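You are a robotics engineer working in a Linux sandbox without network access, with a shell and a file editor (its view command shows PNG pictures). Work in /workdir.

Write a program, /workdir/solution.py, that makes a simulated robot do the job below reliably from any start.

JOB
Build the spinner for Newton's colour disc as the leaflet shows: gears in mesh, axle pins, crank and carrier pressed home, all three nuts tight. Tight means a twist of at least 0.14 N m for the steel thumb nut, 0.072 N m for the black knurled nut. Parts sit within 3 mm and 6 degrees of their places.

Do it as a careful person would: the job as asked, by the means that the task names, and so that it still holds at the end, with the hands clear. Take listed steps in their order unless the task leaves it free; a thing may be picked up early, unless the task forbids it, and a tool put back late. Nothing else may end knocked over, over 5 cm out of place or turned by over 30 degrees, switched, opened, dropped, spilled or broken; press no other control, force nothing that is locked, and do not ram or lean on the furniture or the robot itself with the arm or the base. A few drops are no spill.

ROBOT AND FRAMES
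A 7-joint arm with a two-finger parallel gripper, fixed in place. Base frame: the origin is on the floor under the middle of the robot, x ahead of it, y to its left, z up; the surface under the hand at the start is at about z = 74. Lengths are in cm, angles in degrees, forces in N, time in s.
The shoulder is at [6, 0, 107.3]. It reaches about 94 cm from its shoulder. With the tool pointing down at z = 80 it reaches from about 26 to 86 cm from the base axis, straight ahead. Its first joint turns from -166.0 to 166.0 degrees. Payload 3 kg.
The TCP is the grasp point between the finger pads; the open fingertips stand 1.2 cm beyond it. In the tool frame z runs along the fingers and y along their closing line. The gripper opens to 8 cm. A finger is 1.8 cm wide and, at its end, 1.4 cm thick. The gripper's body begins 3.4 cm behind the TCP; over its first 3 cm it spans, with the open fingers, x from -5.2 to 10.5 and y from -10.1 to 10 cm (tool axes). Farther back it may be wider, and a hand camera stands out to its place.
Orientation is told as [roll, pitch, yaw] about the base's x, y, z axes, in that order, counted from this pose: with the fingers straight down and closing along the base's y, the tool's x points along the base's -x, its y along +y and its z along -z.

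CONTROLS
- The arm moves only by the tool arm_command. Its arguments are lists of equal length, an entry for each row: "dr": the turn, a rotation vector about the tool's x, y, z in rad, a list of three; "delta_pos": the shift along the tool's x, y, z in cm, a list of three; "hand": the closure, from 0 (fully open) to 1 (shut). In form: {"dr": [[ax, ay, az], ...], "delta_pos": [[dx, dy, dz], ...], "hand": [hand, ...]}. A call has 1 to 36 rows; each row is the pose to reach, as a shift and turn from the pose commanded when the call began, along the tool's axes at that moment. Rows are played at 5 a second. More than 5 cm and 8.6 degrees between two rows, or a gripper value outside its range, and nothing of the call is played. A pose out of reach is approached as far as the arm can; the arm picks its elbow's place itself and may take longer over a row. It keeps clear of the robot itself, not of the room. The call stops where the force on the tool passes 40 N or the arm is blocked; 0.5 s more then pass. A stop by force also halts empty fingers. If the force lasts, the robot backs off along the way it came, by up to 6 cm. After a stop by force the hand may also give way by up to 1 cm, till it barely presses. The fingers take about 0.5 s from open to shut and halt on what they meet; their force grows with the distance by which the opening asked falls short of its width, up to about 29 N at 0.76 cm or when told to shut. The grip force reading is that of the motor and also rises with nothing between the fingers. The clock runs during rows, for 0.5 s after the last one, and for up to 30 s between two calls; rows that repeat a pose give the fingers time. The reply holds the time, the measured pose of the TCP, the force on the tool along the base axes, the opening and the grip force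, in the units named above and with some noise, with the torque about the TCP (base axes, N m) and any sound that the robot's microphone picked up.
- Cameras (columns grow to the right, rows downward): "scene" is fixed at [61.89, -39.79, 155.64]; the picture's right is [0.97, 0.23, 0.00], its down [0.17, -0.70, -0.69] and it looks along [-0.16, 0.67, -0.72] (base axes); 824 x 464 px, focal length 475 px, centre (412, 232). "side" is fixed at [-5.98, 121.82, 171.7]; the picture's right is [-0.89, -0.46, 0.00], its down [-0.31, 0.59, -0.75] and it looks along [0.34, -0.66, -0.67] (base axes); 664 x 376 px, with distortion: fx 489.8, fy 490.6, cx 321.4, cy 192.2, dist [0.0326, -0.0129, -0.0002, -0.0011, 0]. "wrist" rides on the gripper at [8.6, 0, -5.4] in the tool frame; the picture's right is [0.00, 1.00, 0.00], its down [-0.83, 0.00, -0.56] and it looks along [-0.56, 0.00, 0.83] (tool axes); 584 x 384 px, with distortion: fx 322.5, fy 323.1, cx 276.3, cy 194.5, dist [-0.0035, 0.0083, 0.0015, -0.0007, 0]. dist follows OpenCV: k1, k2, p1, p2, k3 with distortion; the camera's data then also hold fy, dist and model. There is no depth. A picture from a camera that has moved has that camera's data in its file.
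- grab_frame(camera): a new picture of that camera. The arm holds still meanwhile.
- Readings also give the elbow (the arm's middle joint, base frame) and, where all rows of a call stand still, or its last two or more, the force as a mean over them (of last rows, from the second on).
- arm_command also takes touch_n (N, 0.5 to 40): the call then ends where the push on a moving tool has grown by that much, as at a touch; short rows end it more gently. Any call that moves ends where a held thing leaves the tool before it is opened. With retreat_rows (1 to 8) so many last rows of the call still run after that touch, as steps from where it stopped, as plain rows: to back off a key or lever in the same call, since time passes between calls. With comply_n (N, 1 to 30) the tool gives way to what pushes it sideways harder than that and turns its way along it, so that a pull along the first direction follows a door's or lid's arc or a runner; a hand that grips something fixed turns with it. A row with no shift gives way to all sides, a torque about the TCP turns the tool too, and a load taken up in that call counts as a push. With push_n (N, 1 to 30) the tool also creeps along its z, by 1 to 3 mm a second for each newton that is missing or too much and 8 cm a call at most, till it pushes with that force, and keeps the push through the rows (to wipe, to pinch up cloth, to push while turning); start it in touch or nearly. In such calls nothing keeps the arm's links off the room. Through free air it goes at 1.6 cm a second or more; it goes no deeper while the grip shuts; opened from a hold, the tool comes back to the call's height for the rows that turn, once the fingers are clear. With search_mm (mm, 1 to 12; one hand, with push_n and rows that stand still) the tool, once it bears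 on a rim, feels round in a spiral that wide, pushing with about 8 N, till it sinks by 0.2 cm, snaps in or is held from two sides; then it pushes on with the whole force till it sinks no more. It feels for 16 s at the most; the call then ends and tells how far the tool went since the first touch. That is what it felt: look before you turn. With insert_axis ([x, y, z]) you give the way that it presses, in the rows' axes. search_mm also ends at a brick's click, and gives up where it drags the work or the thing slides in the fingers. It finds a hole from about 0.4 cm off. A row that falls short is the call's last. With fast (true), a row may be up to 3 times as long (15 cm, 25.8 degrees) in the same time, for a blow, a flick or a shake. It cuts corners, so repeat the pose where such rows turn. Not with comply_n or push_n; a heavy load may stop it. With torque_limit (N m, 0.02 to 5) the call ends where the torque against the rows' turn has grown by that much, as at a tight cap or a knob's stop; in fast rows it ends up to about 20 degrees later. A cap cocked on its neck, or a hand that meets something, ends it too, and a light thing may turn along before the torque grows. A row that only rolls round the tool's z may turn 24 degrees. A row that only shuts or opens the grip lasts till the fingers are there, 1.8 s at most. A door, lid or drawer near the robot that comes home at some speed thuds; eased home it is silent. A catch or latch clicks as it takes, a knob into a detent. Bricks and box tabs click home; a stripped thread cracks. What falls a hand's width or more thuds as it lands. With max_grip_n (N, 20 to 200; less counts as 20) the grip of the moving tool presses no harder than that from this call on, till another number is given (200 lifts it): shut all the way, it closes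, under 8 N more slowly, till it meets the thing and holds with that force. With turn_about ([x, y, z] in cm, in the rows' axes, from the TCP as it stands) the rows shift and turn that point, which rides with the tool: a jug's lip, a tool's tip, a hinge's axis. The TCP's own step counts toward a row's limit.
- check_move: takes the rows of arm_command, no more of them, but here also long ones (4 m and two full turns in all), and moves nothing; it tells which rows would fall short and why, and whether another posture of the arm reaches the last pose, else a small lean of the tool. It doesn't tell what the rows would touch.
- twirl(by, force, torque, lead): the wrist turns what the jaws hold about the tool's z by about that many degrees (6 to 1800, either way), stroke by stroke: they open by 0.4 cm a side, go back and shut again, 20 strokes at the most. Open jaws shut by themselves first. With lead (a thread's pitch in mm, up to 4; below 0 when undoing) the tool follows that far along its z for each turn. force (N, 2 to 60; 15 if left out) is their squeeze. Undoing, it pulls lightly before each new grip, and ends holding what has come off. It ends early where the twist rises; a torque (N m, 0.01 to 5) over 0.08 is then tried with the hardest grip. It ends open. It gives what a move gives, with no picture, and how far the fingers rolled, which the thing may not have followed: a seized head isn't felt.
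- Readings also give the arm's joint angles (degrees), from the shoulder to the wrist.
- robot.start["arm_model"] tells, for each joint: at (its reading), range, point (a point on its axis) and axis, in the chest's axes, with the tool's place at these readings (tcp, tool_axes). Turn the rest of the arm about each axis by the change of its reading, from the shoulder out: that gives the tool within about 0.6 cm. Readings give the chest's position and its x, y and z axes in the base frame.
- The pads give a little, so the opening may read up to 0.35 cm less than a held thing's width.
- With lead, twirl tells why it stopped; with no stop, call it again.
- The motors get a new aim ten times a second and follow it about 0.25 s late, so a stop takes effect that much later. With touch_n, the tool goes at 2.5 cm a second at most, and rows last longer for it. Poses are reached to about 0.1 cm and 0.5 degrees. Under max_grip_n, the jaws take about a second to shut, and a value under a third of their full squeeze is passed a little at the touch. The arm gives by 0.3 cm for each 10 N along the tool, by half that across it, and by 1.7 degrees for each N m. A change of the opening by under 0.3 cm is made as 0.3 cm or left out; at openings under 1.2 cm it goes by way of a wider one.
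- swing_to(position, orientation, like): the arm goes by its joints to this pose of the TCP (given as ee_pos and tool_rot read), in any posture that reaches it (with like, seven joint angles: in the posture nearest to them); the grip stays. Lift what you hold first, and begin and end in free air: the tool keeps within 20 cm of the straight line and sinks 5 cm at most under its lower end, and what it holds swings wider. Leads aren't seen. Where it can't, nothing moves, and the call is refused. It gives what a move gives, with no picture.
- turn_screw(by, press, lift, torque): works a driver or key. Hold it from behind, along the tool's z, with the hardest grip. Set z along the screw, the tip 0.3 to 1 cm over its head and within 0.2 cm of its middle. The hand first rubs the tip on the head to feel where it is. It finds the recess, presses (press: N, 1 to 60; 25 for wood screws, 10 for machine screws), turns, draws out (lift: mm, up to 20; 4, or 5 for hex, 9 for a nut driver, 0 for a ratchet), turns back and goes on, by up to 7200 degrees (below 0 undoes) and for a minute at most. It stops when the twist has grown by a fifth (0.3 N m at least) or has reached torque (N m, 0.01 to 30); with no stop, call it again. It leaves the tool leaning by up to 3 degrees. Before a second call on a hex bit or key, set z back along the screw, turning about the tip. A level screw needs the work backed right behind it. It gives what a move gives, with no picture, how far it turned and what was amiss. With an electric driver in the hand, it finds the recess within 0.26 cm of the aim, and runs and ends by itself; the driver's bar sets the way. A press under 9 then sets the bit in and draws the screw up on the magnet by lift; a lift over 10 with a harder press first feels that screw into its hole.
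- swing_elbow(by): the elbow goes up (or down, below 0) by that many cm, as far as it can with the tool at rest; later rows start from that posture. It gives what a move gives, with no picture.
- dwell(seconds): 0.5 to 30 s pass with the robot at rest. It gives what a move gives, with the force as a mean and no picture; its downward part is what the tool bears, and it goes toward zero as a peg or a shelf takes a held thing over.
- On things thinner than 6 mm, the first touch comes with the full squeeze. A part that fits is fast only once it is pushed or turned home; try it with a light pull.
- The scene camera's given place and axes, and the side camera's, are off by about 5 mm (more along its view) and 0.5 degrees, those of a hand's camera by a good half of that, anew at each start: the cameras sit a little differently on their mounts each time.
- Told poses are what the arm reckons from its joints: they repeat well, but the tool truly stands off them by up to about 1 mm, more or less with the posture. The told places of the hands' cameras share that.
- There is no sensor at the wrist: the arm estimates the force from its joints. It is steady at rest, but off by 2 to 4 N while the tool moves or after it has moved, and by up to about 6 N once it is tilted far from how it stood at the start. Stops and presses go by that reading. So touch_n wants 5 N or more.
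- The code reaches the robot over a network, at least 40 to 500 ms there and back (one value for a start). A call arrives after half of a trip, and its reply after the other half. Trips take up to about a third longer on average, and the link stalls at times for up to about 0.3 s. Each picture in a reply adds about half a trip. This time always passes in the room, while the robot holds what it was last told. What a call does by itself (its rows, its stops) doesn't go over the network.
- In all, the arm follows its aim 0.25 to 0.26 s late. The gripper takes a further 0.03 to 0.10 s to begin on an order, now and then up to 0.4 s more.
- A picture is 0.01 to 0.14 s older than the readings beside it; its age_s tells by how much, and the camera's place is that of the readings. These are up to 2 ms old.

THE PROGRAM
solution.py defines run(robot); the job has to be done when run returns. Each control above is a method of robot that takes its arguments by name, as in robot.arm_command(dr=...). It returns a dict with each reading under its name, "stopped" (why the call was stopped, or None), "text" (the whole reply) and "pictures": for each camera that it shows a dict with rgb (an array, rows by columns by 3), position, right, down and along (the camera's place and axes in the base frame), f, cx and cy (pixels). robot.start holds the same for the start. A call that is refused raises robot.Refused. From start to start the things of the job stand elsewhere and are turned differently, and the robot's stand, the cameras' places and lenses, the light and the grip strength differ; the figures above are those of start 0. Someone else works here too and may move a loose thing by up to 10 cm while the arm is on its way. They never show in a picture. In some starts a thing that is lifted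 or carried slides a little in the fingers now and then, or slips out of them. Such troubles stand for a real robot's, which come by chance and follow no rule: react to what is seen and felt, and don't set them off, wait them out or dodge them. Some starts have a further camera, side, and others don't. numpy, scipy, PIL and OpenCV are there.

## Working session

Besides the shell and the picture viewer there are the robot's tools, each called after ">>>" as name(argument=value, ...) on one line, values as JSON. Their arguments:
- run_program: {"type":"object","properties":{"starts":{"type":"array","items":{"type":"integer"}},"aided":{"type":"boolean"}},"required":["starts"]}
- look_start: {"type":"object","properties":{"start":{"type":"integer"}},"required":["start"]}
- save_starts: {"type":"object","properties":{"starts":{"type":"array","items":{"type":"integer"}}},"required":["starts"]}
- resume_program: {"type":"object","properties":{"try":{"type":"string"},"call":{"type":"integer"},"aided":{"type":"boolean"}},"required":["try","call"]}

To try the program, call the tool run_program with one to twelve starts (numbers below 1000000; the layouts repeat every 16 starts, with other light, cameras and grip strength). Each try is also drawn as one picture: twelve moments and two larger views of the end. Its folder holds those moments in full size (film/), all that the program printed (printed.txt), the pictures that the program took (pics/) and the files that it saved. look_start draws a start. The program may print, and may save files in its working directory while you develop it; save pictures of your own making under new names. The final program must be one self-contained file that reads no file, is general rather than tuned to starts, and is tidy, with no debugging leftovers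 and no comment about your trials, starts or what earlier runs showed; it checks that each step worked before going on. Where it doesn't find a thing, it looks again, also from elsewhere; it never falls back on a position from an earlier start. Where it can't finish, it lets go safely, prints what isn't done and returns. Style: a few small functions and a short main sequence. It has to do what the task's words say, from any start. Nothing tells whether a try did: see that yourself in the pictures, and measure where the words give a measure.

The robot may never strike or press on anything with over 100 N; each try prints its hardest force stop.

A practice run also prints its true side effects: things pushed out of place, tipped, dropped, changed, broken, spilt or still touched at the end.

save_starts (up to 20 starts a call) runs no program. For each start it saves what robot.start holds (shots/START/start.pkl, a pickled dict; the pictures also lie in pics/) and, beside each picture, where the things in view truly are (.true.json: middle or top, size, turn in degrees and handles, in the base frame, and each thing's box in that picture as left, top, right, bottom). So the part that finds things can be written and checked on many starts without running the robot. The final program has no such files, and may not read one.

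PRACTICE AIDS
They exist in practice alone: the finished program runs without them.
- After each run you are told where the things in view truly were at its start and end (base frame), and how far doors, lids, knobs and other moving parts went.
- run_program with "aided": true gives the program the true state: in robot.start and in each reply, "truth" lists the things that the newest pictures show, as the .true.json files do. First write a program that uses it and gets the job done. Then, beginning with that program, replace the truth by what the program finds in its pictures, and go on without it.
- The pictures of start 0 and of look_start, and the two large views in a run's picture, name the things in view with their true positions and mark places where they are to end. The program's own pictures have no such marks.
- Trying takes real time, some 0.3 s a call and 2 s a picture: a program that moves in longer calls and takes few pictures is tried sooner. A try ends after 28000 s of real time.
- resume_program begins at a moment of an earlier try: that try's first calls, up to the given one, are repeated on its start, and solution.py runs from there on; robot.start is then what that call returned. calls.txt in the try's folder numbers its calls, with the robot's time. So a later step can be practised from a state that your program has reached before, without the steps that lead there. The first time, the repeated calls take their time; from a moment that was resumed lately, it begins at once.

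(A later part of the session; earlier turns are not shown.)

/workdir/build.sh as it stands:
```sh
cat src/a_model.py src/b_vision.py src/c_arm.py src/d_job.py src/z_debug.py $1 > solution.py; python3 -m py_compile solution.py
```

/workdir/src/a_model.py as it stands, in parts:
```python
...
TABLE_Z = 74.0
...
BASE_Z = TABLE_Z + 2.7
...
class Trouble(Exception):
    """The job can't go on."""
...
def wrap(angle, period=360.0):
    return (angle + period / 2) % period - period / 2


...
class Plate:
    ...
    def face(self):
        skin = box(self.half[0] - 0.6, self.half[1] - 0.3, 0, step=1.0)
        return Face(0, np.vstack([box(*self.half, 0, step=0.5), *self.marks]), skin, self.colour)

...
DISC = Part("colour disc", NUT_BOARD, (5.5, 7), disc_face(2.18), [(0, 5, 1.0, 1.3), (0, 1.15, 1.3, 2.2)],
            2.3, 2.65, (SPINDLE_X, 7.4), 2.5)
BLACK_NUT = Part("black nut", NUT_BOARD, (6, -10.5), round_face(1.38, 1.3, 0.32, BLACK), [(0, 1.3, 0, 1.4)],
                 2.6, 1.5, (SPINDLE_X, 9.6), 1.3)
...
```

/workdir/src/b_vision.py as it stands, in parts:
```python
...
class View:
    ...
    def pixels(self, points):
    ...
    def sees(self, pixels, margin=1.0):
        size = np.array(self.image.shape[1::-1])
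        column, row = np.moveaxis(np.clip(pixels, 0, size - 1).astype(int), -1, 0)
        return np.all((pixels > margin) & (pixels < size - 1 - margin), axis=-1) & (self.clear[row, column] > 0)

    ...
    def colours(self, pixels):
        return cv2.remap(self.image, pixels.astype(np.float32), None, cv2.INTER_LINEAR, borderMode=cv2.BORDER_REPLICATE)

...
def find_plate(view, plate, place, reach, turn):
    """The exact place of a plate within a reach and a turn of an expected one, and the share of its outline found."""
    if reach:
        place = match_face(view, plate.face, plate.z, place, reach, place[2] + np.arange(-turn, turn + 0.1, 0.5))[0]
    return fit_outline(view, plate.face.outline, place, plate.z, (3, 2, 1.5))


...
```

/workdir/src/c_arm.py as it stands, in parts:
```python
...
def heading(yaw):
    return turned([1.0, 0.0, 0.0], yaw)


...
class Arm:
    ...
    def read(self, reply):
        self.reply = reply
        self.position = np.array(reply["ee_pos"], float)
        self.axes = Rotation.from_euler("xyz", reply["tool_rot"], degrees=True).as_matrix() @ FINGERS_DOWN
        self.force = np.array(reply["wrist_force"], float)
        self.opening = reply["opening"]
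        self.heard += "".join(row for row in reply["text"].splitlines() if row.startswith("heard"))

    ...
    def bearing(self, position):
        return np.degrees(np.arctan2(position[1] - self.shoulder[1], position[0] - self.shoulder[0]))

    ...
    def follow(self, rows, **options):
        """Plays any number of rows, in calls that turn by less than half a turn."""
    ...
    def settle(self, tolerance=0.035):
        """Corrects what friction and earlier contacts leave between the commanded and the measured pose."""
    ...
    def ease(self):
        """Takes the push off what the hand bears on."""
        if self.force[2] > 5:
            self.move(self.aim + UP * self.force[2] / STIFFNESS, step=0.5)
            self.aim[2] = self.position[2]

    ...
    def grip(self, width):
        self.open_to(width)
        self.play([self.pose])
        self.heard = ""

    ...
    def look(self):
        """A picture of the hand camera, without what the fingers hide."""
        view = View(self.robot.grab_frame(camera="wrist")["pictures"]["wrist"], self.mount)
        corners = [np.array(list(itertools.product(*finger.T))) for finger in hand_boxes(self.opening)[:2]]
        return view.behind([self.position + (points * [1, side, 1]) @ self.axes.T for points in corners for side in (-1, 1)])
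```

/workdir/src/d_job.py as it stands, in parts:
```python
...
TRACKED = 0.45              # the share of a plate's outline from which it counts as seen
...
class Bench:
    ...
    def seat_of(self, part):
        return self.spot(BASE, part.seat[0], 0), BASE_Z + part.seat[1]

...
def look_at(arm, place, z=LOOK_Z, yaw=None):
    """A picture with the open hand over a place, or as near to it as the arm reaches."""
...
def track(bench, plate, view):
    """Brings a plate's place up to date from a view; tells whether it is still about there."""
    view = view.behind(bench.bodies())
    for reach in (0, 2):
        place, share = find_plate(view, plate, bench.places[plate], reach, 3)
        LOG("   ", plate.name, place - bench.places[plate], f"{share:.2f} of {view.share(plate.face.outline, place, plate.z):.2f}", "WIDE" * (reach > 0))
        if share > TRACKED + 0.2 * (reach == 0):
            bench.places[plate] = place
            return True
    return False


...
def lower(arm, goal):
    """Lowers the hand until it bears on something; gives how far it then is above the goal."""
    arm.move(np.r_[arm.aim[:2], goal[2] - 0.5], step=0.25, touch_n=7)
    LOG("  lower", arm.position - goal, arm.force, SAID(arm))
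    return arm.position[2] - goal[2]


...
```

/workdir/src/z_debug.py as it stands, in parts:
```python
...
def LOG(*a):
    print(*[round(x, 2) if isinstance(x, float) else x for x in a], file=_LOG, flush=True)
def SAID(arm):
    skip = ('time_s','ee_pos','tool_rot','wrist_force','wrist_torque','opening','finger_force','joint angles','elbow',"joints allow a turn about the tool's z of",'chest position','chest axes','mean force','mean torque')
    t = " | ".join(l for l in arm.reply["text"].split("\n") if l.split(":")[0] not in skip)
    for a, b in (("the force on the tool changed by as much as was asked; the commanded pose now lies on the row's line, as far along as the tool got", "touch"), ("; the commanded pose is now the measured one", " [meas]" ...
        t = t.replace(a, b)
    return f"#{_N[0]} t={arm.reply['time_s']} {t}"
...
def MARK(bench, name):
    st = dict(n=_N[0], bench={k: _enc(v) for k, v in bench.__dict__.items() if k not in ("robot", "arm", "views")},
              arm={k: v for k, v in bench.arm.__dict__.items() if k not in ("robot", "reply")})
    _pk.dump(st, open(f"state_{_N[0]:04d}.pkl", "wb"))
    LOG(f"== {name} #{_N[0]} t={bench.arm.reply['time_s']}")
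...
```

>>> run_program(starts=[11,12,15,8,2])

```text
start 11: the program ran to its end; ended at 263 s after 152 calls; force stops 0; side effects: none; picture: runs/014_start11/film.png
truly, at the start (base frame, cm): spinner base middle [62.1, 37.1, 78.6], turned -148.0 degrees; pillar middle [61.3, 12.4, 78.5], turned -132.0 degrees; flanged bush middle [70.2, 4.3, 76.9], turned -132.0 degrees; pillar middle [65.8, 8.3, 78.5], turned -132.0 degrees; flanged bush middle [74.7, 0.3, 76.9], turned -132.0 degrees; orange spacer middle [19.6, 50.9, 76.7], turned -127.0 degrees; crank spindle middle [15.3, 63.5, 79.1], turned -37.0 degrees; disc spindle middle [44.6, 51.8, 75.2], turned -168.0 degrees; blue double gear middle [28.9, 53.3, 77.9], turned -37.0 degrees; yellow double gear middle [22.7, 59.2, 77.9], turned -37.0 degrees; bridge bar middle [29.0, 67.6, 77.5], turned -37.0 degrees; colour disc middle [79.5, 10.8, 77.8], turned -132.0 degrees; axle pin middle [10.0, 58.1, 78.0], turned -127.0 degrees; steel thumb nut middle [57.0, 7.6, 76.9], turned -132.0 degrees; axle pin middle [14.8, 54.5, 78.0], turned -127.0 degrees; steel thumb nut middle [61.4, 3.5, 76.9], turned -132.0 degrees
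truly, at the end (base frame, cm): spinner base middle [62.1, 37.1, 78.6], turned -147.0 degrees; pillar middle [61.3, 12.4, 78.5], turned -132.0 degrees; flanged bush middle [70.2, 4.3, 76.9], turned -132.0 degrees; pillar middle [65.8, 8.3, 78.5], turned -132.0 degrees; flanged bush middle [74.7, 0.3, 76.9], turned -132.0 degrees; orange spacer middle [19.6, 50.9, 76.7], turned -127.0 degrees; crank spindle middle [15.3, 63.5, 79.1], turned -37.0 degrees; disc spindle middle [57.0, 33.9, 79.6], turned 89.0 degrees; blue double gear middle [28.9, 53.3, 77.9], turned -37.0 degrees; yellow double gear middle [22.7, 59.2, 77.9], turned -37.0 degrees; bridge bar middle [29.0, 67.6, 77.5], turned -37.0 degrees; colour disc middle [79.5, 10.8, 77.8], turned -132.0 degrees; axle pin middle [63.9, 38.3, 78.5], turned -162.0 degrees; steel thumb nut middle [57.0, 7.6, 76.9], turned -132.0 degrees; axle pin middle [60.4, 36.1, 78.5], turned 179.0 degrees; steel thumb nut middle [61.4, 3.5, 76.9], turned -132.0 degrees

start 12: the program ran to its end; ended at 228 s after 102 calls; force stops 0; side effects: none; picture: runs/014_start12/film.png
truly, at the start (base frame, cm): spinner base middle [58.9, 47.7, 78.6], turned 76.0 degrees; pillar middle [69.7, 26.8, 78.5], turned -142.0 degrees; flanged bush middle [77.0, 17.3, 76.9], turned -142.0 degrees; pillar middle [73.4, 22.1, 78.5], turned -142.0 degrees; flanged bush middle [80.7, 12.5, 76.9], turned -142.0 degrees; orange spacer middle [27.7, 61.5, 76.7], turned -149.0 degrees; crank spindle middle [28.3, 74.8, 79.1], turned -59.0 degrees; disc spindle middle [10.2, 66.0, 75.2], turned -54.0 degrees; blue double gear middle [37.2, 60.3, 77.9], turned -59.0 degrees; yellow double gear middle [33.6, 68.1, 77.9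], turned -59.0 degrees; bridge bar middle [42.6, 73.5, 77.5], turned -59.0 degrees; colour disc middle [87.3, 22.0, 77.8], turned -142.0 degrees; axle pin middle [21.4, 71.7, 78.0], turned -149.0 degrees; steel thumb nut middle [64.5, 22.8, 76.9], turned -142.0 degrees; axle pin middle [24.5, 66.6, 78.0], turned -149.0 degrees; steel thumb nut middle [68.2, 18.1, 76.9], turned -142.0 degrees
truly, at the end (base frame, cm): spinner base middle [58.9, 47.7, 78.6], turned 76.0 degrees; pillar middle [69.7, 26.8, 78.5], turned -142.0 degrees; flanged bush middle [77.0, 17.3, 76.9], turned -142.0 degrees; pillar middle [73.4, 22.1, 78.5], turned -142.0 degrees; flanged bush middle [80.7, 12.5, 76.9], turned -142.0 degrees; orange spacer middle [27.7, 61.5, 76.7], turned -149.0 degrees; crank spindle middle [28.3, 74.8, 79.1], turned -59.0 degrees; disc spindle middle [70.3, 35.0, 75.2], turned 147.0 degrees; blue double gear middle [37.2, 60.3, 77.9], turned -59.0 degrees; yellow double gear middle [33.6, 68.1, 77.9], turned -59.0 degrees; bridge bar middle [42.6, 73.5, 77.5], turned -59.0 degrees; colour disc middle [87.3, 22.0, 77.8], turned -142.0 degrees; axle pin middle [21.4, 71.7, 78.0], turned -149.0 degrees; steel thumb nut middle [64.5, 22.8, 76.9], turned -142.0 degrees; axle pin middle [24.5, 66.6, 78.0], turned -149.0 degrees; steel thumb nut middle [68.2, 18.1, 76.9], turned -142.0 degrees
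Not done: the disc spindle was not found

start 15: the program ran to its end; ended at 288 s after 121 calls; force stops 0; side effects: none; picture: runs/014_start15/film.png
truly, at the start (base frame, cm): spinner base middle [55.2, 45.5, 78.6], turned -97.0 degrees; pillar middle [63.3, 17.8, 78.5], turned -123.0 degrees; flanged bush middle [73.4, 11.3, 76.9], turned -123.0 degrees; pillar middle [68.4, 14.5, 78.5], turned -123.0 degrees; flanged bush middle [78.4, 8.0, 76.9], turned -123.0 degrees; orange spacer middle [25.1, 61.0, 76.7], turned -142.0 degrees; crank spindle middle [24.2, 74.2, 79.1], turned -52.0 degrees; disc spindle middle [21.0, 45.2, 75.0], turned -59.0 degrees; blue double gear middle [34.7, 60.9, 77.9], turned -52.0 degrees; yellow double gear middle [30.2, 68.2, 77.9], turned -52.0 degrees; bridge bar middle [38.5, 74.7, 77.5], turned -52.0 degrees; colour disc middle [81.5, 19.1, 77.8], turned -123.0 degrees; axle pin middle [17.7, 70.4, 78.0], turned -142.0 degrees; steel thumb nut middle [59.8, 12.4, 76.9], turned -123.0 degrees; axle pin middle [21.4, 65.7, 78.0], turned -142.0 degrees; steel thumb nut middle [64.8, 9.1, 76.9], turned -123.0 degrees
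truly, at the end (base frame, cm): spinner base middle [55.2, 45.5, 78.6], turned -97.0 degrees; pillar middle [63.3, 17.8, 78.5], turned -123.0 degrees; flanged bush middle [73.4, 11.3, 76.9], turned -123.0 degrees; pillar middle [68.4, 14.5, 78.5], turned -123.0 degrees; flanged bush middle [78.4, 8.0, 76.9], turned -123.0 degrees; orange spacer middle [25.1, 61.0, 76.7], turned -142.0 degrees; crank spindle middle [24.2, 74.2, 79.1], turned -52.0 degrees; disc spindle middle [21.0, 45.2, 75.0], turned -59.0 degrees; blue double gear middle [34.7, 60.9, 77.9], turned -52.0 degrees; yellow double gear middle [30.2, 68.2, 77.9], turned -52.0 degrees; bridge bar middle [38.5, 74.7, 77.5], turned -52.0 degrees; colour disc middle [81.5, 19.1, 77.8], turned -123.0 degrees; axle pin middle [17.7, 70.4, 78.0], turned -142.0 degrees; steel thumb nut middle [59.8, 12.4, 76.9], turned -123.0 degrees; axle pin middle [21.4, 65.7, 78.0], turned -142.0 degrees; steel thumb nut middle [64.8, 9.1, 76.9], turned -123.0 degrees
Not done: the fingers missed their hold

start 8: the program ran to its end; ended at 228 s after 134 calls; force stops 1, the hardest at 40 N; side effects: none; picture: runs/014_start8/film.png
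truly, at the start (base frame, cm): spinner base middle [60.3, 55.2, 78.6], turned -132.0 degrees; pillar middle [72.1, 27.7, 78.5], turned -119.0 degrees; flanged bush middle [82.5, 21.8, 76.9], turned -119.0 degrees; pillar middle [77.3, 24.8, 78.5], turned -119.0 degrees; flanged bush middle [87.8, 18.9, 76.9], turned -119.0 degrees; orange spacer middle [30.8, 64.4, 76.7], turned -130.0 degrees; crank spindle middle [27.3, 77.2, 79.1], turned -40.0 degrees; disc spindle middle [32.7, 57.3, 78.7], turned 89.0 degrees; blue double gear middle [40.2, 66.2, 77.9], turned -40.0 degrees; yellow double gear middle [34.4, 72.5, 77.9], turned -40.0 degrees; bridge bar middle [41.2, 80.5, 77.5], turned -40.0 degrees; colour disc middle [90.1, 30.2, 77.8], turned -119.0 degrees; axle pin middle [21.7, 72.1, 78.0], turned -130.0 degrees; steel thumb nut middle [68.9, 22.1, 76.9], turned -119.0 degrees; axle pin middle [26.2, 68.2, 78.0], turned -130.0 degrees; steel thumb nut middle [74.1, 19.1, 76.9], turned -119.0 degrees
truly, at the end (base frame, cm): spinner base middle [52.7, 47.2, 78.6], turned -133.0 degrees; pillar middle [72.1, 27.7, 78.5], turned -119.0 degrees; flanged bush middle [82.5, 21.8, 76.9], turned -119.0 degrees; pillar middle [77.3, 24.8, 78.5], turned -119.0 degrees; flanged bush middle [87.8, 18.9, 76.9], turned -119.0 degrees; orange spacer middle [30.8, 64.4, 76.7], turned -130.0 degrees; crank spindle middle [27.3, 77.2, 79.1], turned -40.0 degrees; disc spindle middle [32.7, 57.3, 78.7], turned 89.0 degrees; blue double gear middle [40.2, 66.2, 77.9], turned -40.0 degrees; yellow double gear middle [34.4, 72.5, 77.9], turned -40.0 degrees; bridge bar middle [41.2, 80.5, 77.5], turned -40.0 degrees; colour disc middle [90.1, 30.2, 77.8], turned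 -119.0 degrees; axle pin middle [54.2, 64.7, 74.6], turned 14.0 degrees; steel thumb nut middle [68.9, 22.1, 76.9], turned -119.0 degrees; axle pin middle [51.3, 45.8, 78.5], turned -166.0 degrees; steel thumb nut middle [74.1, 19.1, 76.9], turned -119.0 degrees
Not done: the axle pin was not found

start 2: the program ran to its end; ended at 216 s after 116 calls; force stops 0; side effects: none; picture: runs/014_start2/film.png
truly, at the start (base frame, cm): spinner base middle [53.8, 58.3, 78.6], turned 60.0 degrees; pillar middle [60.6, 35.5, 78.5], turned -146.0 degrees; flanged bush middle [67.3, 25.6, 76.9], turned -146.0 degrees; pillar middle [64.0, 30.6, 78.5], turned -146.0 degrees; flanged bush middle [70.7, 20.6, 76.9], turned -146.0 degrees; orange spacer middle [16.5, 66.8, 76.7], turned -139.0 degrees; crank spindle middle [14.8, 80.0, 79.1], turned -49.0 degrees; disc spindle middle [12.0, 65.1, 78.7], turned -13.0 degrees; blue double gear middle [26.1, 67.3, 77.9], turned -49.0 degrees; yellow double gear middle [21.2, 74.3, 77.9], turned -49.0 degrees; bridge bar middle [29.1, 81.2, 77.5], turned -49.0 degrees; colour disc middle [77.8, 29.7, 77.8], turned -146.0 degrees; axle pin middle [8.6, 75.8, 78.0], turned -139.0 degrees; steel thumb nut middle [55.2, 31.9, 76.9], turned -146.0 degrees; axle pin middle [12.5, 71.3, 78.0], turned -139.0 degrees; steel thumb nut middle [58.6, 26.9, 76.9], turned -146.0 degrees
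truly, at the end (base frame, cm): spinner base middle [48.5, 50.8, 78.6], turned 57.0 degrees; pillar middle [60.6, 35.5, 78.5], turned -146.0 degrees; flanged bush middle [67.3, 25.6, 76.9], turned -146.0 degrees; pillar middle [64.0, 30.6, 78.5], turned -146.0 degrees; flanged bush middle [70.7, 20.6, 76.9], turned -146.0 degrees; orange spacer middle [16.5, 66.8, 76.7], turned -138.0 degrees; crank spindle middle [14.8, 80.0, 79.1], turned -48.0 degrees; disc spindle middle [51.8, 55.9, 79.6], turned -34.0 degrees; blue double gear middle [26.1, 67.2, 77.9], turned -48.0 degrees; yellow double gear middle [21.2, 74.3, 77.9], turned -48.0 degrees; bridge bar middle [29.1, 81.2, 77.5], turned -48.0 degrees; colour disc middle [77.8, 29.7, 77.8], turned -146.0 degrees; axle pin middle [47.4, 49.1, 78.5], turned 143.0 degrees; steel thumb nut middle [55.2, 31.9, 76.9], turned -146.0 degrees; axle pin middle [49.6, 52.5, 78.5], turned -169.0 degrees; steel thumb nut middle [58.6, 26.9, 76.9], turned -146.0 degrees
```

```bash
cd /workdir && for s in 11 12; do echo "######## $s"; cat runs/014_start$s/log.txt | cut -c1-240; done
```

```text
######## 11
survey -30 [ 62.73  37.22 212.34] 0.89 [ 24.22  60.98 323.11] 0.81 [ 71.02   9.03 317.79] 0.64
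mount [ 0.04 -0.27  0.17] [ 0.22  0.23 -0.19] [ 62.11  37.07 212.61] 0.13 [0.97 0.95 0.99 0.95 0.97 1.   0.98]
    nut board [ 0.02 -0.16  0.2 ] 0.58 of 0.79 
    nut board [-0.4   0.22  0.2 ] 1.00 of 0.77 WIDE
  stock pillar 0.85
  stock pillar 0.86
  stock bush 0.79
  stock bush 0.72
  stock thumb nut 0.4
  stock thumb nut 0.93
  stock black nut 0.9
    gear board [-0.39 -0.28  0.28] 0.91 of 0.73 
  stock axle pin 0.61
  stock axle pin 0.61
  stock disc spindle 0.02
    gear board [-0.01 -0.02 -0.03] 0.94 of 0.61 
  disc spindle seen [ -0.66  -0.28 -10.51] 0.04 yaw 45
    gear board [-0.02  0.06  0.01] 1.00 of 0.45 
  disc spindle seen [-0.66  0.64  4.75] 0.04 yaw -45
  SEARCH disc spindle [24.76 46.93] lying 74.0 [27.9  43.79 54.  ] 0.37
  SEARCH disc spindle [18.45 31.15] lying 74.0 [ 22.72  32.53 318.  ] 0.4
    again [ 23.7   31.39 319.5 ] 0.26
  SEARCH disc spindle [ 7.93 44.5 ] lying 74.0 [16.72 43.25 48.  ] 0.39
    again [17.25 43.55 43.5 ] 0.35
  SEARCH disc spindle [14.24 60.29] lying 74.0 [  6.84  55.27 324.  ] 0.32
  SEARCH disc spindle [31.07 62.72] lying 74.0 [ 42.86  55.19 108.  ] 0.27
  SEARCH disc spindle [41.59 49.36] lying 74.0 [ 45.85  49.86 306.  ] 0.62
    again [ 45.63  49.86 303.  ] 0.59
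  lay [66.81 40.49 78.32] 119.8 0.66
  lower [0.05 0.02 0.3 ] [0.4 1.  0.1] #51 t=110.4 stop 11: touch
  leaned grip [ 0.02 -0.02 -0.03] 0.66 [-0.6  0.6  0.9] [5.18 0.   4.58] [49.8, 53.1, -13.3, 88.4, -59.0, 37.2, -62.3]
  over hole 40.0 [0.01 0.01 4.02] 0.66 [41.4, 15.2, 18.5, 142.2, 113.8, 38.3, -156.6]
  lower [0.05 0.04 0.01] [-0.2  1.  -0.6] #67 t=139.7 stop 11: touch
    gear board [ 0.03 -0.08 -0.03] 0.95 of 0.61 
  disc spindle seen [-0.   -0.01 -3.24] 0.77 yaw 45
  stock spacer 0.88
  stock blue gear 0.35
  stock yellow gear 0.57
  stock crank spindle 0.41
== axle pin #73 t=146.3
    gear board [0.06 0.05 0.07] 1.00 of 0.29 
  axle pin seen [-0.02  0.03 -0.  ] 0.55 yaw 47
  grip 0.59 [0.  1.7 1. ] hold([0.01 0.  ],2.52,-165.0)
  in hand [0. 0.] rise -1.18 turn 0.00 score 0.68 open 0.59
    base [-0.01 -0.01 -0.01] 1.00 of 0.94 
  lower [0.02 0.02 1.04] [0.3 0.7 1.3] #92 t=174.2 stop 12: touch
  press [ 0.05  0.02 -0.08] [-8.6 -5.6 29.3] #93 t=177.2 heard: snap
    base [0.01 0.03 0.01] 0.99 of 0.95 
  seated [-0.   -0.02] rise -0.02 score 0.74 True
== axle pin #98 t=182.8
    gear board [-0.02 -0.01 -0.01] 1.00 of 0.29 
  axle pin seen [-0.01  0.03 -0.  ] 0.61 yaw 12
  grip 0.59 [ 1.8  0.3 -0.5] hold([-0.06  0.  ],2.60,-135.0)
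  in hand [-0. -0.] rise -1.17 turn 0.00 score 0.54 open 0.59
    base [ 0.   -0.   -0.02] 0.98 of 0.80 
  lower [-0.02 -0.06  1.13] [-1.3 -0.9  1.5] #118 t=213.9 stop 11: touch
  press [ 0.03 -0.03 -0.01] [-11.7  -8.5  29.4] #119 t=216.9 heard: snap
    base [ 0.03 -0.04 -0.01] 0.98 of 0.82 
  seated [-0.   -0.02] rise 0.09 score 0.79 True
== disc spindle #124 t=222.7
    gear board [-0.08 -0.04 -0.06] 0.94 of 0.62 
  disc spindle seen [ 0.01  0.   -3.39] 0.81 yaw 45
  grip 0.79 [-0.2 -0.7  0.4] hold([-0.04  0.  ],4.79,-150.0)
  in hand [0.   0.01] rise 0.01 turn -2.11 score 0.36 open 0.79
    base [-0.01  0.05  0.01] 1.00 of 0.85 
  lower [ 0.02  0.01 -0.02] [1.  0.4 0.4] #144 t=251.7 stop 11: touch
    base [-0.01 -0.02  0.03] 0.99 of 0.70 
  seated [-0.  0.] rise -0.03 score 0.77 True
{'fast': True} refused row 1 steps farther than a row can; nothing moved
{'push_n': 1, 'torque_limit': 0.1} 1.3 #152 t=262.8 stop 2: the torque grew by the amount asked [meas]
######## 12
survey -30 [58.12 47.45 76.56] 0.90 [ 34.05  68.31 301.47] 0.82 [ 77.2   21.83 307.9 ] 0.67
mount [-0.    0.23 -0.19] [-0.23 -0.16  0.03] [58.8  47.75 76.46] 0.15 [0.98 0.93 0.91 0.94 0.89 0.98 0.93]
    nut board [ 0.34 -0.13 -0.41] 0.58 of 0.82 
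    nut board [ 0.87  0.29 -0.37] 0.76 of 0.86 WIDE
  stock pillar 0.75
  stock pillar 0.83
  stock bush 0.74
  stock bush 0.74
  stock thumb nut 0.87
  stock thumb nut 0.89
  stock black nut 0.83
    gear board [-0.12  0.1   0.11] 0.54 of 0.70 
    gear board [1.06 0.83 0.  ] 0.91 of 0.72 WIDE
  stock axle pin 0.57
  stock axle pin 0.54
  stock disc spindle 0.02
    gear board [ 0.06 -0.01  0.03] 0.86 of 0.62 
  disc spindle seen [-0.46  0.09 14.39] 0.05 yaw 40
    gear board [0.07 0.09 0.16] 0.85 of 0.31 
  disc spindle seen [ -0.18  -0.53 -11.92] 0.06 yaw 130
  SEARCH disc spindle [31.03 56.05] lying 74.0 [32.66 52.04 36.  ] 0.35
  SEARCH disc spindle [24.1  40.53] lying 74.0 [ 13.43  49.56 228.  ] 0.27
  SEARCH disc spindle [14.12 54.29] lying 74.0 [ 8.6  65.58 48.  ] 0.46
    again [ 9.44 65.58 45.  ] 0.48
  SEARCH disc spindle [21.04 69.81] lying 74.0 [13.26 69.06 42.  ] 0.51
    again [14.03 68.98 37.5 ] 0.51
  lay [57.08 42.16 78.32] 102.59 0.74
  lower [-0.09 -0.05 -0.2 ] [-0.2 -0.6  1. ] #49 t=116.1 stop 11: touch
  MISS 0.0 #57 t=128.9 
  MISHAP the fingers missed their hold [57.04 42.19 78.39] 0.0 #57 t=128.9 
    nut board [ 0.05  0.04 -0.05] 0.89 of 0.82 
  stock pillar 0.77
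  stock pillar 0.82
  stock bush 0.81
  stock bush 0.76
  stock thumb nut 0.91
  stock thumb nut 0.91
  stock black nut 0.85
    gear board [-0.08 -0.08 -0.19] 0.93 of 0.69 
  stock axle pin 0.52
  stock axle pin 0.49
  stock disc spindle 0.02
  disc spindle seen [-0.65 -0.94 -1.74] 0.03 yaw 59
  disc spindle seen [ 0.51  1.02 12.05] 0.03 yaw -31
  SEARCH disc spindle [14.03 68.98] lying 74.0 [  6.25  63.72 132.  ] 0.35
  SEARCH disc spindle [12.07 52.1 ] lying 74.0 [21.36 52.73 48.  ] 0.38
  SEARCH disc spindle [-1.57 62.24] lying 74.0 [  8.21  55.59 222.  ] 0.36
  SEARCH disc spindle [ 0.39 79.13] lying 74.0 [ -4.76  74.86 132.  ] 0.37
  SEARCH disc spindle [15.99 85.87] lying 74.0 [20.13 91.02  6.  ] 0.34
  SEARCH disc spindle [29.64 75.73] lying 74.0 [ 17.21  70.21 306.  ] 0.27
  SEARCH disc spindle [27.68 58.84] lying 74.0 [32.82 51.94 36.  ] 0.32
  SEARCH disc spindle [14.03 68.98] lying 74.0 [  0.48  70.24 138.  ] 0.36
  SEARCH disc spindle [12.07 52.1 ] lying 74.0 [ 17.09  53.85 312.  ] 0.4
    again [ 17.17  53.7  310.5 ] 0.34
  SEARCH disc spindle [-1.57 62.24] lying 74.0 [  2.69  63.87 222.  ] 0.41
    again [  2.39  63.72 223.5 ] 0.44
  SEARCH disc spindle [ 0.39 79.13] lying 74.0 [-11.41  78.   222.  ] 0.39
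    again [-11.56  77.69 222.  ] 0.32
  SEARCH disc spindle [15.99 85.87] lying 74.0 [ 21.64  90.89 180.  ] 0.3
  SEARCH disc spindle [29.64 75.73] upright 75.7 [27.02 88.55 12.  ] 0.27
  SEARCH disc spindle [27.68 58.84] lying 74.0 [ 16.13  54.45 312.  ] 0.35
NOT DONE the disc spindle was not found
```

```bash
cd /workdir && for s in 15 8 2; do echo "######## $s"; cat runs/014_start$s/log.txt | grep -v stock | cut -c1-220; done
```

```text
######## 15
survey -30 [ 54.92  45.28 262.18] 0.87 [ 31.05  68.56 307.96] 0.82 [ 72.74  16.12 326.62] 0.67
mount [ 0.05  0.22 -0.2 ] [-0.02 -0.03 -0.35] [ 55.2   45.53 262.58] 0.12 [0.99 0.89 0.97 0.96 0.94 0.92 0.96]
    nut board [0.3  0.16 0.1 ] 0.80 of 0.82 
    gear board [-0.39 -0.02  0.41] 0.50 of 0.69 
    gear board [0.7  0.84 0.41] 0.91 of 0.73 WIDE
    gear board [0.05 0.03 0.01] 0.72 of 0.62 
  disc spindle seen [ 0.08  0.32 14.08] 0.04 yaw 46
    gear board [-0.02  0.04 -0.04] 0.84 of 0.55 
  disc spindle seen [  0.18  -0.82 -15.81] 0.04 yaw -44
  SEARCH disc spindle [29.12 55.89] lying 74.0 [31.38 52.12 36.  ] 0.34
  SEARCH disc spindle [22.62 40.18] lying 74.0 [ 16.22  45.82 132.  ] 0.57
    again [ 16.45  45.98 132.  ] 0.6
  MISS 0.0 #37 t=92.3 
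  MISHAP the fingers missed their hold [16.48 45.97 75.37] 0.0 #37 t=92.3 
    nut board [-0.01 -0.01  0.15] 0.98 of 0.79 
    nut board [0.04 0.01 0.05] 0.79 of 0.65 
  thumb nut seen [-0.02 -0.02 -0.01] 0.89 yaw 44
    gear board [-0.02 -0.06 -0.  ] 0.89 of 0.71 
  disc spindle seen [ 1.01 -0.12 -4.7 ] 0.22 yaw 40
  disc spindle seen [ 0.34 -1.13  6.95] 0.12 yaw 130
  SEARCH disc spindle [16.45 45.98] lying 74.0 [ 16.58  45.73 132.  ] 0.56
    again [ 16.58  45.96 132.  ] 0.64
  MISS 0.0 #57 t=139.5 
  MISHAP the fingers missed their hold [16.57 45.93 75.39] 0.0 #57 t=139.5 
    nut board [-0.02 -0.   -0.06] 0.98 of 0.79 
    nut board [ 0.03 -0.03  0.08] 0.70 of 0.65 
  thumb nut seen [-0.03 -0.01  0.  ] 0.87 yaw 44
    gear board [0.   0.01 0.02] 0.97 of 0.71 
  disc spindle seen [0.74 0.2  5.09] 0.21 yaw 40
  disc spindle seen [ 0.25 -1.11  9.83] 0.12 yaw 130
  SEARCH disc spindle [16.58 45.96] lying 74.0 [ 16.83  46.08 132.  ] 0.55
    again [ 16.52  46.01 132.  ] 0.61
  MISS 0.0 #77 t=187.4 
  MISHAP the fingers missed their hold [16.54 45.98 75.41] 0.0 #77 t=187.4 
    nut board [-0.05  0.06 -0.15] 0.83 of 0.79 
    nut board [ 0.04 -0.05  0.16] 0.64 of 0.65 
    nut board [-0.07 -0.22  0.15] 0.83 of 0.64 WIDE
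  thumb nut seen [ 0.08  0.15 -0.01] 0.89 yaw 44
    gear board [ 0.  0. -0.] 0.90 of 0.70 
  disc spindle seen [0.16 0.71 3.12] 0.21 yaw 40
  disc spindle seen [-0.9   0.72 11.07] 0.11 yaw 130
  SEARCH disc spindle [16.52 46.01] lying 74.0 [ 16.52  45.75 132.  ] 0.55
    again [ 16.6   45.91 132.  ] 0.6
  MISS 0.0 #97 t=234.8 
  MISHAP the fingers missed their hold [16.64 45.89 75.37] 0.0 #97 t=234.8 
    nut board [ 0.06  0.23 -0.19] 0.72 of 0.81 
    nut board [ 0.07 -0.07  0.21] 0.70 of 0.64 
  thumb nut seen [-0.04 -0.02 -0.01] 0.89 yaw 44
    gear board [-0.02 -0.01  0.02] 0.89 of 0.70 
  disc spindle seen [ -0.2    0.82 -11.55] 0.22 yaw 40
  disc spindle seen [ 0.08 -0.86 -3.67] 0.11 yaw 130
  SEARCH disc spindle [16.6  45.91] lying 74.0 [ 16.48  45.78 132.  ] 0.56
    again [ 16.55  46.01 132.  ] 0.63
  MISS 0.0 #118 t=283.3 
  MISHAP the fingers missed their hold [16.54 46.03 75.37] 0.0 #118 t=283.3 
NOT DONE the fingers missed their hold
######## 8
survey -30 [ 60.01  55.05 227.57] 0.89 [ 35.48  73.75 319.74] 0.75 [ 81.4   26.7  330.61] 0.60
mount [ 0.08 -0.15  0.25] [-0.37  0.03 -0.14] [ 60.12  55.27 227.67] 0.17 [0.96 0.88 0.98 0.96 0.94 0.93 0.92]
    nut board [ 0.29  0.16 -0.02] 0.83 of 0.83 
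    gear board [0.01 0.31 0.16] 0.89 of 0.75 
    gear board [-0.   -0.07 -0.02] 0.88 of 0.62 
  disc spindle seen [-0.38 -0.04 -3.46] 0.04 yaw 46
    gear board [-0.    0.03 -0.05] 0.87 of 0.44 
  disc spindle seen [-0.02 -1.18 12.76] 0.04 yaw -44
  SEARCH disc spindle [35.59 60.19] upright 75.7 [32.6  57.29 12.  ] 0.6
    again [32.53 57.29 15.75] 0.64
  disc spindle seen [ 0.   -0.01 -1.97] 0.74 yaw 41
== axle pin #34 t=73.0
    base [0.01 0.   0.09] 0.93 of 0.76 
  slid base [-7.7  -7.86] [-7.64 -7.83 -0.31] [ 8.4  6.6 -1.6] 0.61 #44 t=90.8 
  SEEK base [ 52.56  47.35 227.16] [ 0.07 -0.08 -0.61] 0.94 0.94
    gear board [0.06 0.01 0.11] 1.00 of 0.28 
  axle pin seen [-0.    0.01  0.  ] 0.53 yaw 51
  grip 0.58 [0.6 1.2 0.6] hold([-0.05  0.  ],2.58,-165.0)
  in hand [0.   0.11] rise -1.21 turn 0.00 score 0.73 open 0.58
    base [-0.   -0.06 -0.02] 0.98 of 0.93 
  lower [ 0.1  -0.02  0.81] [ 1.8 -1.3 -3.2] #66 t=130.5 stop 11: touch
  press [ 0.15  0.   -0.02] [ 0.7 -1.6 -0.1] #67 t=132.0 heard: snap | stops so far: 1, the hardest at 40 N | stop 5: the force on the tool passed its limit at 40 N (the readings are from after the stop) [meas]
    base [ 0.02 -0.01  0.01] 0.96 of 0.94 
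  seated [-0. -0.] rise -0.02 score 0.65 True
== axle pin #71 t=135.9
    gear board [-0.01 -0.01 -0.07] 0.99 of 0.31 
  axle pin seen [ 0.    0.04 -0.  ] 0.56 yaw 17
  grip 0.61 [0.  0.1 1.4] hold([0.01 0.  ],2.57,-135.0)
  MISHAP the arm was stopped on its way: stopped in row 15: the held thing left the tool; the commanded pose is now the measured one [51.01 50.87 94.06] 0.0 #79 t=151.7 heard: thud | stops so far: 1, the hardest at 40 N 
== axle pin #82 t=155.9
    gear board [0.02 0.01 0.01] 1.00 of 0.31 
  axle pin seen [ 0.2 -0.9 -0. ] 0.05 yaw 17
    gear board [0.02 0.04 0.1 ] 0.95 of 0.28 
  axle pin seen [ 0.38  0.42 -0.  ] 0.06 yaw 107
  SEARCH axle pin [51.01 50.87] upright 75.6 [53.35 63.11  0.  ] 0.38
    again [53.75 64.05  0.  ] 0.17
  SEARCH axle pin [39.74 38.14] upright 75.6 [33.8 39.4  0. ] 0.36
  SEARCH axle pin [34.35 54.27] upright 75.6 [23.73 51.48  0.  ] 0.32
  SEARCH axle pin [45.62 66.99] upright 75.6 [52.46 65.01  0.  ] 0.52
    again [53.01 65.08  0.  ] 0.43
  SEARCH axle pin [62.28 63.6 ] upright 75.6 [53.37 64.95  0.  ] 0.43
    again [52.95 65.16  0.  ] 0.4
  SEARCH axle pin [67.67 47.47] upright 78.3 [56.78 50.26  0.  ] 0.3
  SEARCH axle pin [56.4  34.75] upright 78.3 [55.14 48.61  0.  ] 0.41
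    again [55.32 50.09  0.  ] 0.12
  SEARCH axle pin [51.01 50.87] upright 78.3 [49.93 42.77  0.  ] 0.61
    again [49.28 42.18  0.  ] 0.28
  SEARCH axle pin [39.74 38.14] upright 75.6 [37.4  39.04  0.  ] 0.37
  SEARCH axle pin [34.35 54.27] upright 75.6 [30.93 47.34  0.  ] 0.52
    again [29.46 47.6   0.  ] 0.26
  SEARCH axle pin [45.62 66.99] upright 75.6 [53.81 65.46  0.  ] 0.43
    again [54.68 65.46  0.  ] 0.43
  SEARCH axle pin [62.28 63.6 ] upright 78.3 [58.05 51.63  0.  ] 0.51
    again [57.46 50.92  0.  ] 0.33
  SEARCH axle pin [67.67 47.47] upright 78.3 [58.76 49.72  0.  ] 0.41
    again [57.98 50.62  0.  ] 0.31
  SEARCH axle pin [56.4  34.75] upright 78.3 [57.39 48.16  0.  ] 0.39
    again [57.33 49.64  0.  ] 0.11
NOT DONE the axle pin was not found
######## 2
survey -30 [53.67 57.71 59.41] 0.90 [ 22.11  74.45 311.11] 0.80 [ 68.65  29.97 303.69] 0.67
mount [-0.03  0.15  0.01] [-0.11  0.21 -0.26] [53.85 58.21 59.8 ] 0.25 [0.95 0.87 0.87 0.95 0.95 0.99 0.95]
    nut board [0.12 0.25 0.31] 0.69 of 0.86 
    gear board [-0.26  0.19 -0.57] 0.36 of 0.70 
    gear board [0.5  1.06 0.11] 0.91 of 0.73 WIDE
    gear board [0.15 0.05 0.15] 0.82 of 0.62 
  disc spindle seen [-0.6  -0.35  3.53] 0.05 yaw 40
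    gear board [0.02 0.01 0.06] 0.96 of 0.31 
  disc spindle seen [ 0.12 -0.54 -5.79] 0.06 yaw 130
  SEARCH disc spindle [20.86 61.88] upright 75.7 [11.97 64.97  3.  ] 0.62
    again [11.97 64.97  3.  ] 0.71
  disc spindle seen [ 0.1   0.05 -1.45] 0.75 yaw 38
    gear board [-0.07 -0.02 -0.1 ] 0.95 of 0.62 
  blue gear seen [0.03 0.01 0.01] 0.64 yaw 58
== axle pin #36 t=74.4
    base [ 0.03 -0.01  0.03] 0.96 of 0.85 
  slid base [-5.71 -6.95] [-5.61 -6.9  -0.24] [ 6.4  7.9 -0.8] 0.6 #42 t=87.5 
  SEEK base [48.49 50.84 56.72] [ 0.22 -0.46 -3.11] 0.94 0.87
    gear board [ 0.04 -0.16 -0.02] 1.00 of 0.25 
  axle pin seen [-0.06  0.07  0.  ] 0.50 yaw 47
  grip 0.6 [1.1 2.5 2. ] hold([0.03 0.  ],2.60,-180.0)
  in hand [-0.   -0.02] rise -1.20 turn 0.00 score 0.81 open 0.6
    base [ 0.15  0.14 -0.03] 0.87 of 0.87 
  lower [ 0.04 -0.05  0.83] [ 0.2  1.2 -3.8] #58 t=119.3 stop 12: touch
  press [ 0.11  0.03 -0.08] [-9.5 -8.3 30.7] #59 t=122.3 heard: snap
    base [ 0.04 -0.02 -0.06] 0.88 of 0.87 
  seated [ 0.   -0.01] rise -0.00 score 0.75 True
== axle pin #64 t=127.6
    gear board [-0.03  0.06  0.02] 1.00 of 0.23 
  axle pin seen [-0.04  0.02  0.  ] 0.46 yaw 73
  grip 0.6 [-0.7  0.5 -0.4] hold([-0.05  0.  ],2.59,-210.0)
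  in hand [ 0.   -0.01] rise -1.32 turn 0.00 score 0.59 open 0.6
    base [-0.06 -0.02  0.07] 0.89 of 0.83 
  lower [0.   0.06 0.84] [ 0.2  3.1 -2.2] #83 t=155.9 stop 12: touch
  press [ 0.08  0.08 -0.1 ] [-3.7 -6.1 29.1] #84 t=158.9 heard: snap
    base [ 0.07  0.02 -0.03] 0.87 of 0.84 
  seated [0.   0.01] rise -0.04 score 0.70 True
== disc spindle #89 t=164.4
  disc spindle seen [ 0.03 -0.01 -1.32] 0.74 yaw 38
  grip 0.8 [-0.3 -0.3 -2.2] hold([-0.04  0.  ],4.71,-120.0)
  in hand [ 0.   -0.05] rise -0.07 turn -0.06 score 0.35 open 0.8
    base [-0.04 -0.    0.  ] 0.89 of 0.54 
  lower [0.08 0.   1.49] [-0.2  0.1 -0.3] #106 t=189.2 stop 9: touch
  search [-1.2  0.6  0.2] #107 t=204.6 went: [-0.12, -0.41, -0.05] | stop 4: it sank and bears again, or is held from two sides [meas]
  lower [-0.07 -0.42 -0.05] [-0.6  0.2  0.1] #108 t=205.8 stop 2: touch
    base [-0.15 -0.18  0.01] 0.76 of 0.40 
  seated [-0.  0.] rise -0.11 score 0.80 True
{'fast': True} refused row 1 steps farther than a row can; nothing moved
{'push_n': 1, 'torque_limit': 0.1} 1.1 #116 t=216.3 
```

```bash
cd /workdir && python3 - <<'E'
def sub(path,a,b,n=1):
    s=open(path).read(); assert s.count(a)>=1,(path,a); open(path,'w').write(s.replace(a,b,n))
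sub('src/d_job.py','''    for reach in (0, 2):
        place, share = find_plate(view, plate, bench.places[plate], reach, 3)
        LOG("   ", plate.name, place - bench.places[plate], f"{share:.2f} of {view.share(plate.face.outline, place, plate.z):.2f}", "WIDE" * (reach > 0))
        if share > TRACKED + 0.2 * (reach == 0):
            bench.places[plate] = place
            return True
    return False
''','''    place, share = find_plate(view, plate, bench.places[plate], 0, 0)
    if share < 0.85:
        place, share = max((place, share), find_plate(view, plate, bench.places[plate], 2, 3), key=lambda fit: fit[1])
    LOG("   ", plate.name, place - bench.places[plate], f"{share:.2f} of {view.share(plate.face.outline, place, plate.z):.2f}")
    if share > TRACKED:
        bench.places[plate] = place
    return share > TRACKED
''')
E
cat > x5.py <<'E'

_B = []
_fit2, _screw = fit, screw_on
def fit(bench, part):
    _B[:] = [bench]
    return _fit2(bench, part)
def disc_ring(bench):
    v = bench.arm.look(); seat, z = bench.seat_of(DISC)
    a = np.radians(np.arange(360.))
    P = np.c_[seat[0] + 3.8*np.cos(a), seat[1] + 3.8*np.sin(a), np.full(360, z + 1.3)]
    px = v.pixels(P); c = v.colours(px[None])[0]
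    ok = v.sees(px) & (np.ptp(c, axis=1) > 0.35 * c.max(1))
    return c / (c.sum(1, keepdims=True) + 1), ok
def disc_turn(ref, now):
    e = [np.mean(np.minimum(np.abs(np.roll(ref[0], k, 0) - now[0]).sum(1), 0.3)[np.roll(ref[1], k) & now[1]]) for k in range(360)]
    return int(wrap(np.nanargmin(e)))
def try_stroke(bench, ref, push, by=264, step=22):
    arm = bench.arm
    y0 = arm.bearing(arm.aim) + 180
    arm.grip(3.4); arm.follow([np.r_[arm.aim, y, 0] for y in np.linspace(arm.yaw, y0, 14)[1:]]); arm.settle(0.06); arm.grip(0)
    d0 = disc_turn(ref, disc_ring(bench)); z0 = arm.position[2]
    arm.push(push, [arm.pose] * 8)
    arm.push(push, [np.r_[arm.aim, y0 - a, 0] for a in np.arange(step, by + 1, step)])
    f, tq, said = arm.force, arm.reply["wrist_torque"], SAID(arm)
    d1 = disc_turn(ref, disc_ring(bench))
    LOG(f"push {push}: hand {arm.yaw - y0:.0f} disc {d0} -> {d1} ({wrap(d1-d0+135)-135:.0f}) z {z0-BASE_Z:.2f} -> {arm.position[2]-BASE_Z:.2f}", f, tq, arm.opening, said)
    arm.ease()
_pick = pick
def pick(bench, part):
    if part is BLACK_NUT: _B.append(disc_ring(bench))
    return _pick(bench, part)
def screw_on(arm, part, goal):
    if part is not BLACK_NUT: return _screw(arm, part, goal)
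    bench, ref = _B
    lower(arm, goal); MARK(bench, "on stud")
    arm.push(8, [np.r_[arm.aim, arm.yaw - a, 0] for a in np.arange(15, 91, 15)]); LOG("  first", arm.position - goal, arm.force, SAID(arm)); arm.ease()
    for push in (3, 10, 20, 30, 30, 30):
        try_stroke(bench, ref, push)
    return True
_seek = seek_part
def seek_part(bench, part):
    if bench.lost_at is not None:
        for turn in (0, 25, -25):
            look_at(bench.arm, bench.lost_at + 0.3 * turn * heading(bench.arm.bearing(bench.lost_at) + 90) - 8 * heading(bench.arm.bearing(bench.lost_at)), TABLE_Z + 30)
        raise Trouble("dropped " + part.name)
    return _seek(bench, part)
E
sh build.sh x5.py
```

```text
(no output)
```

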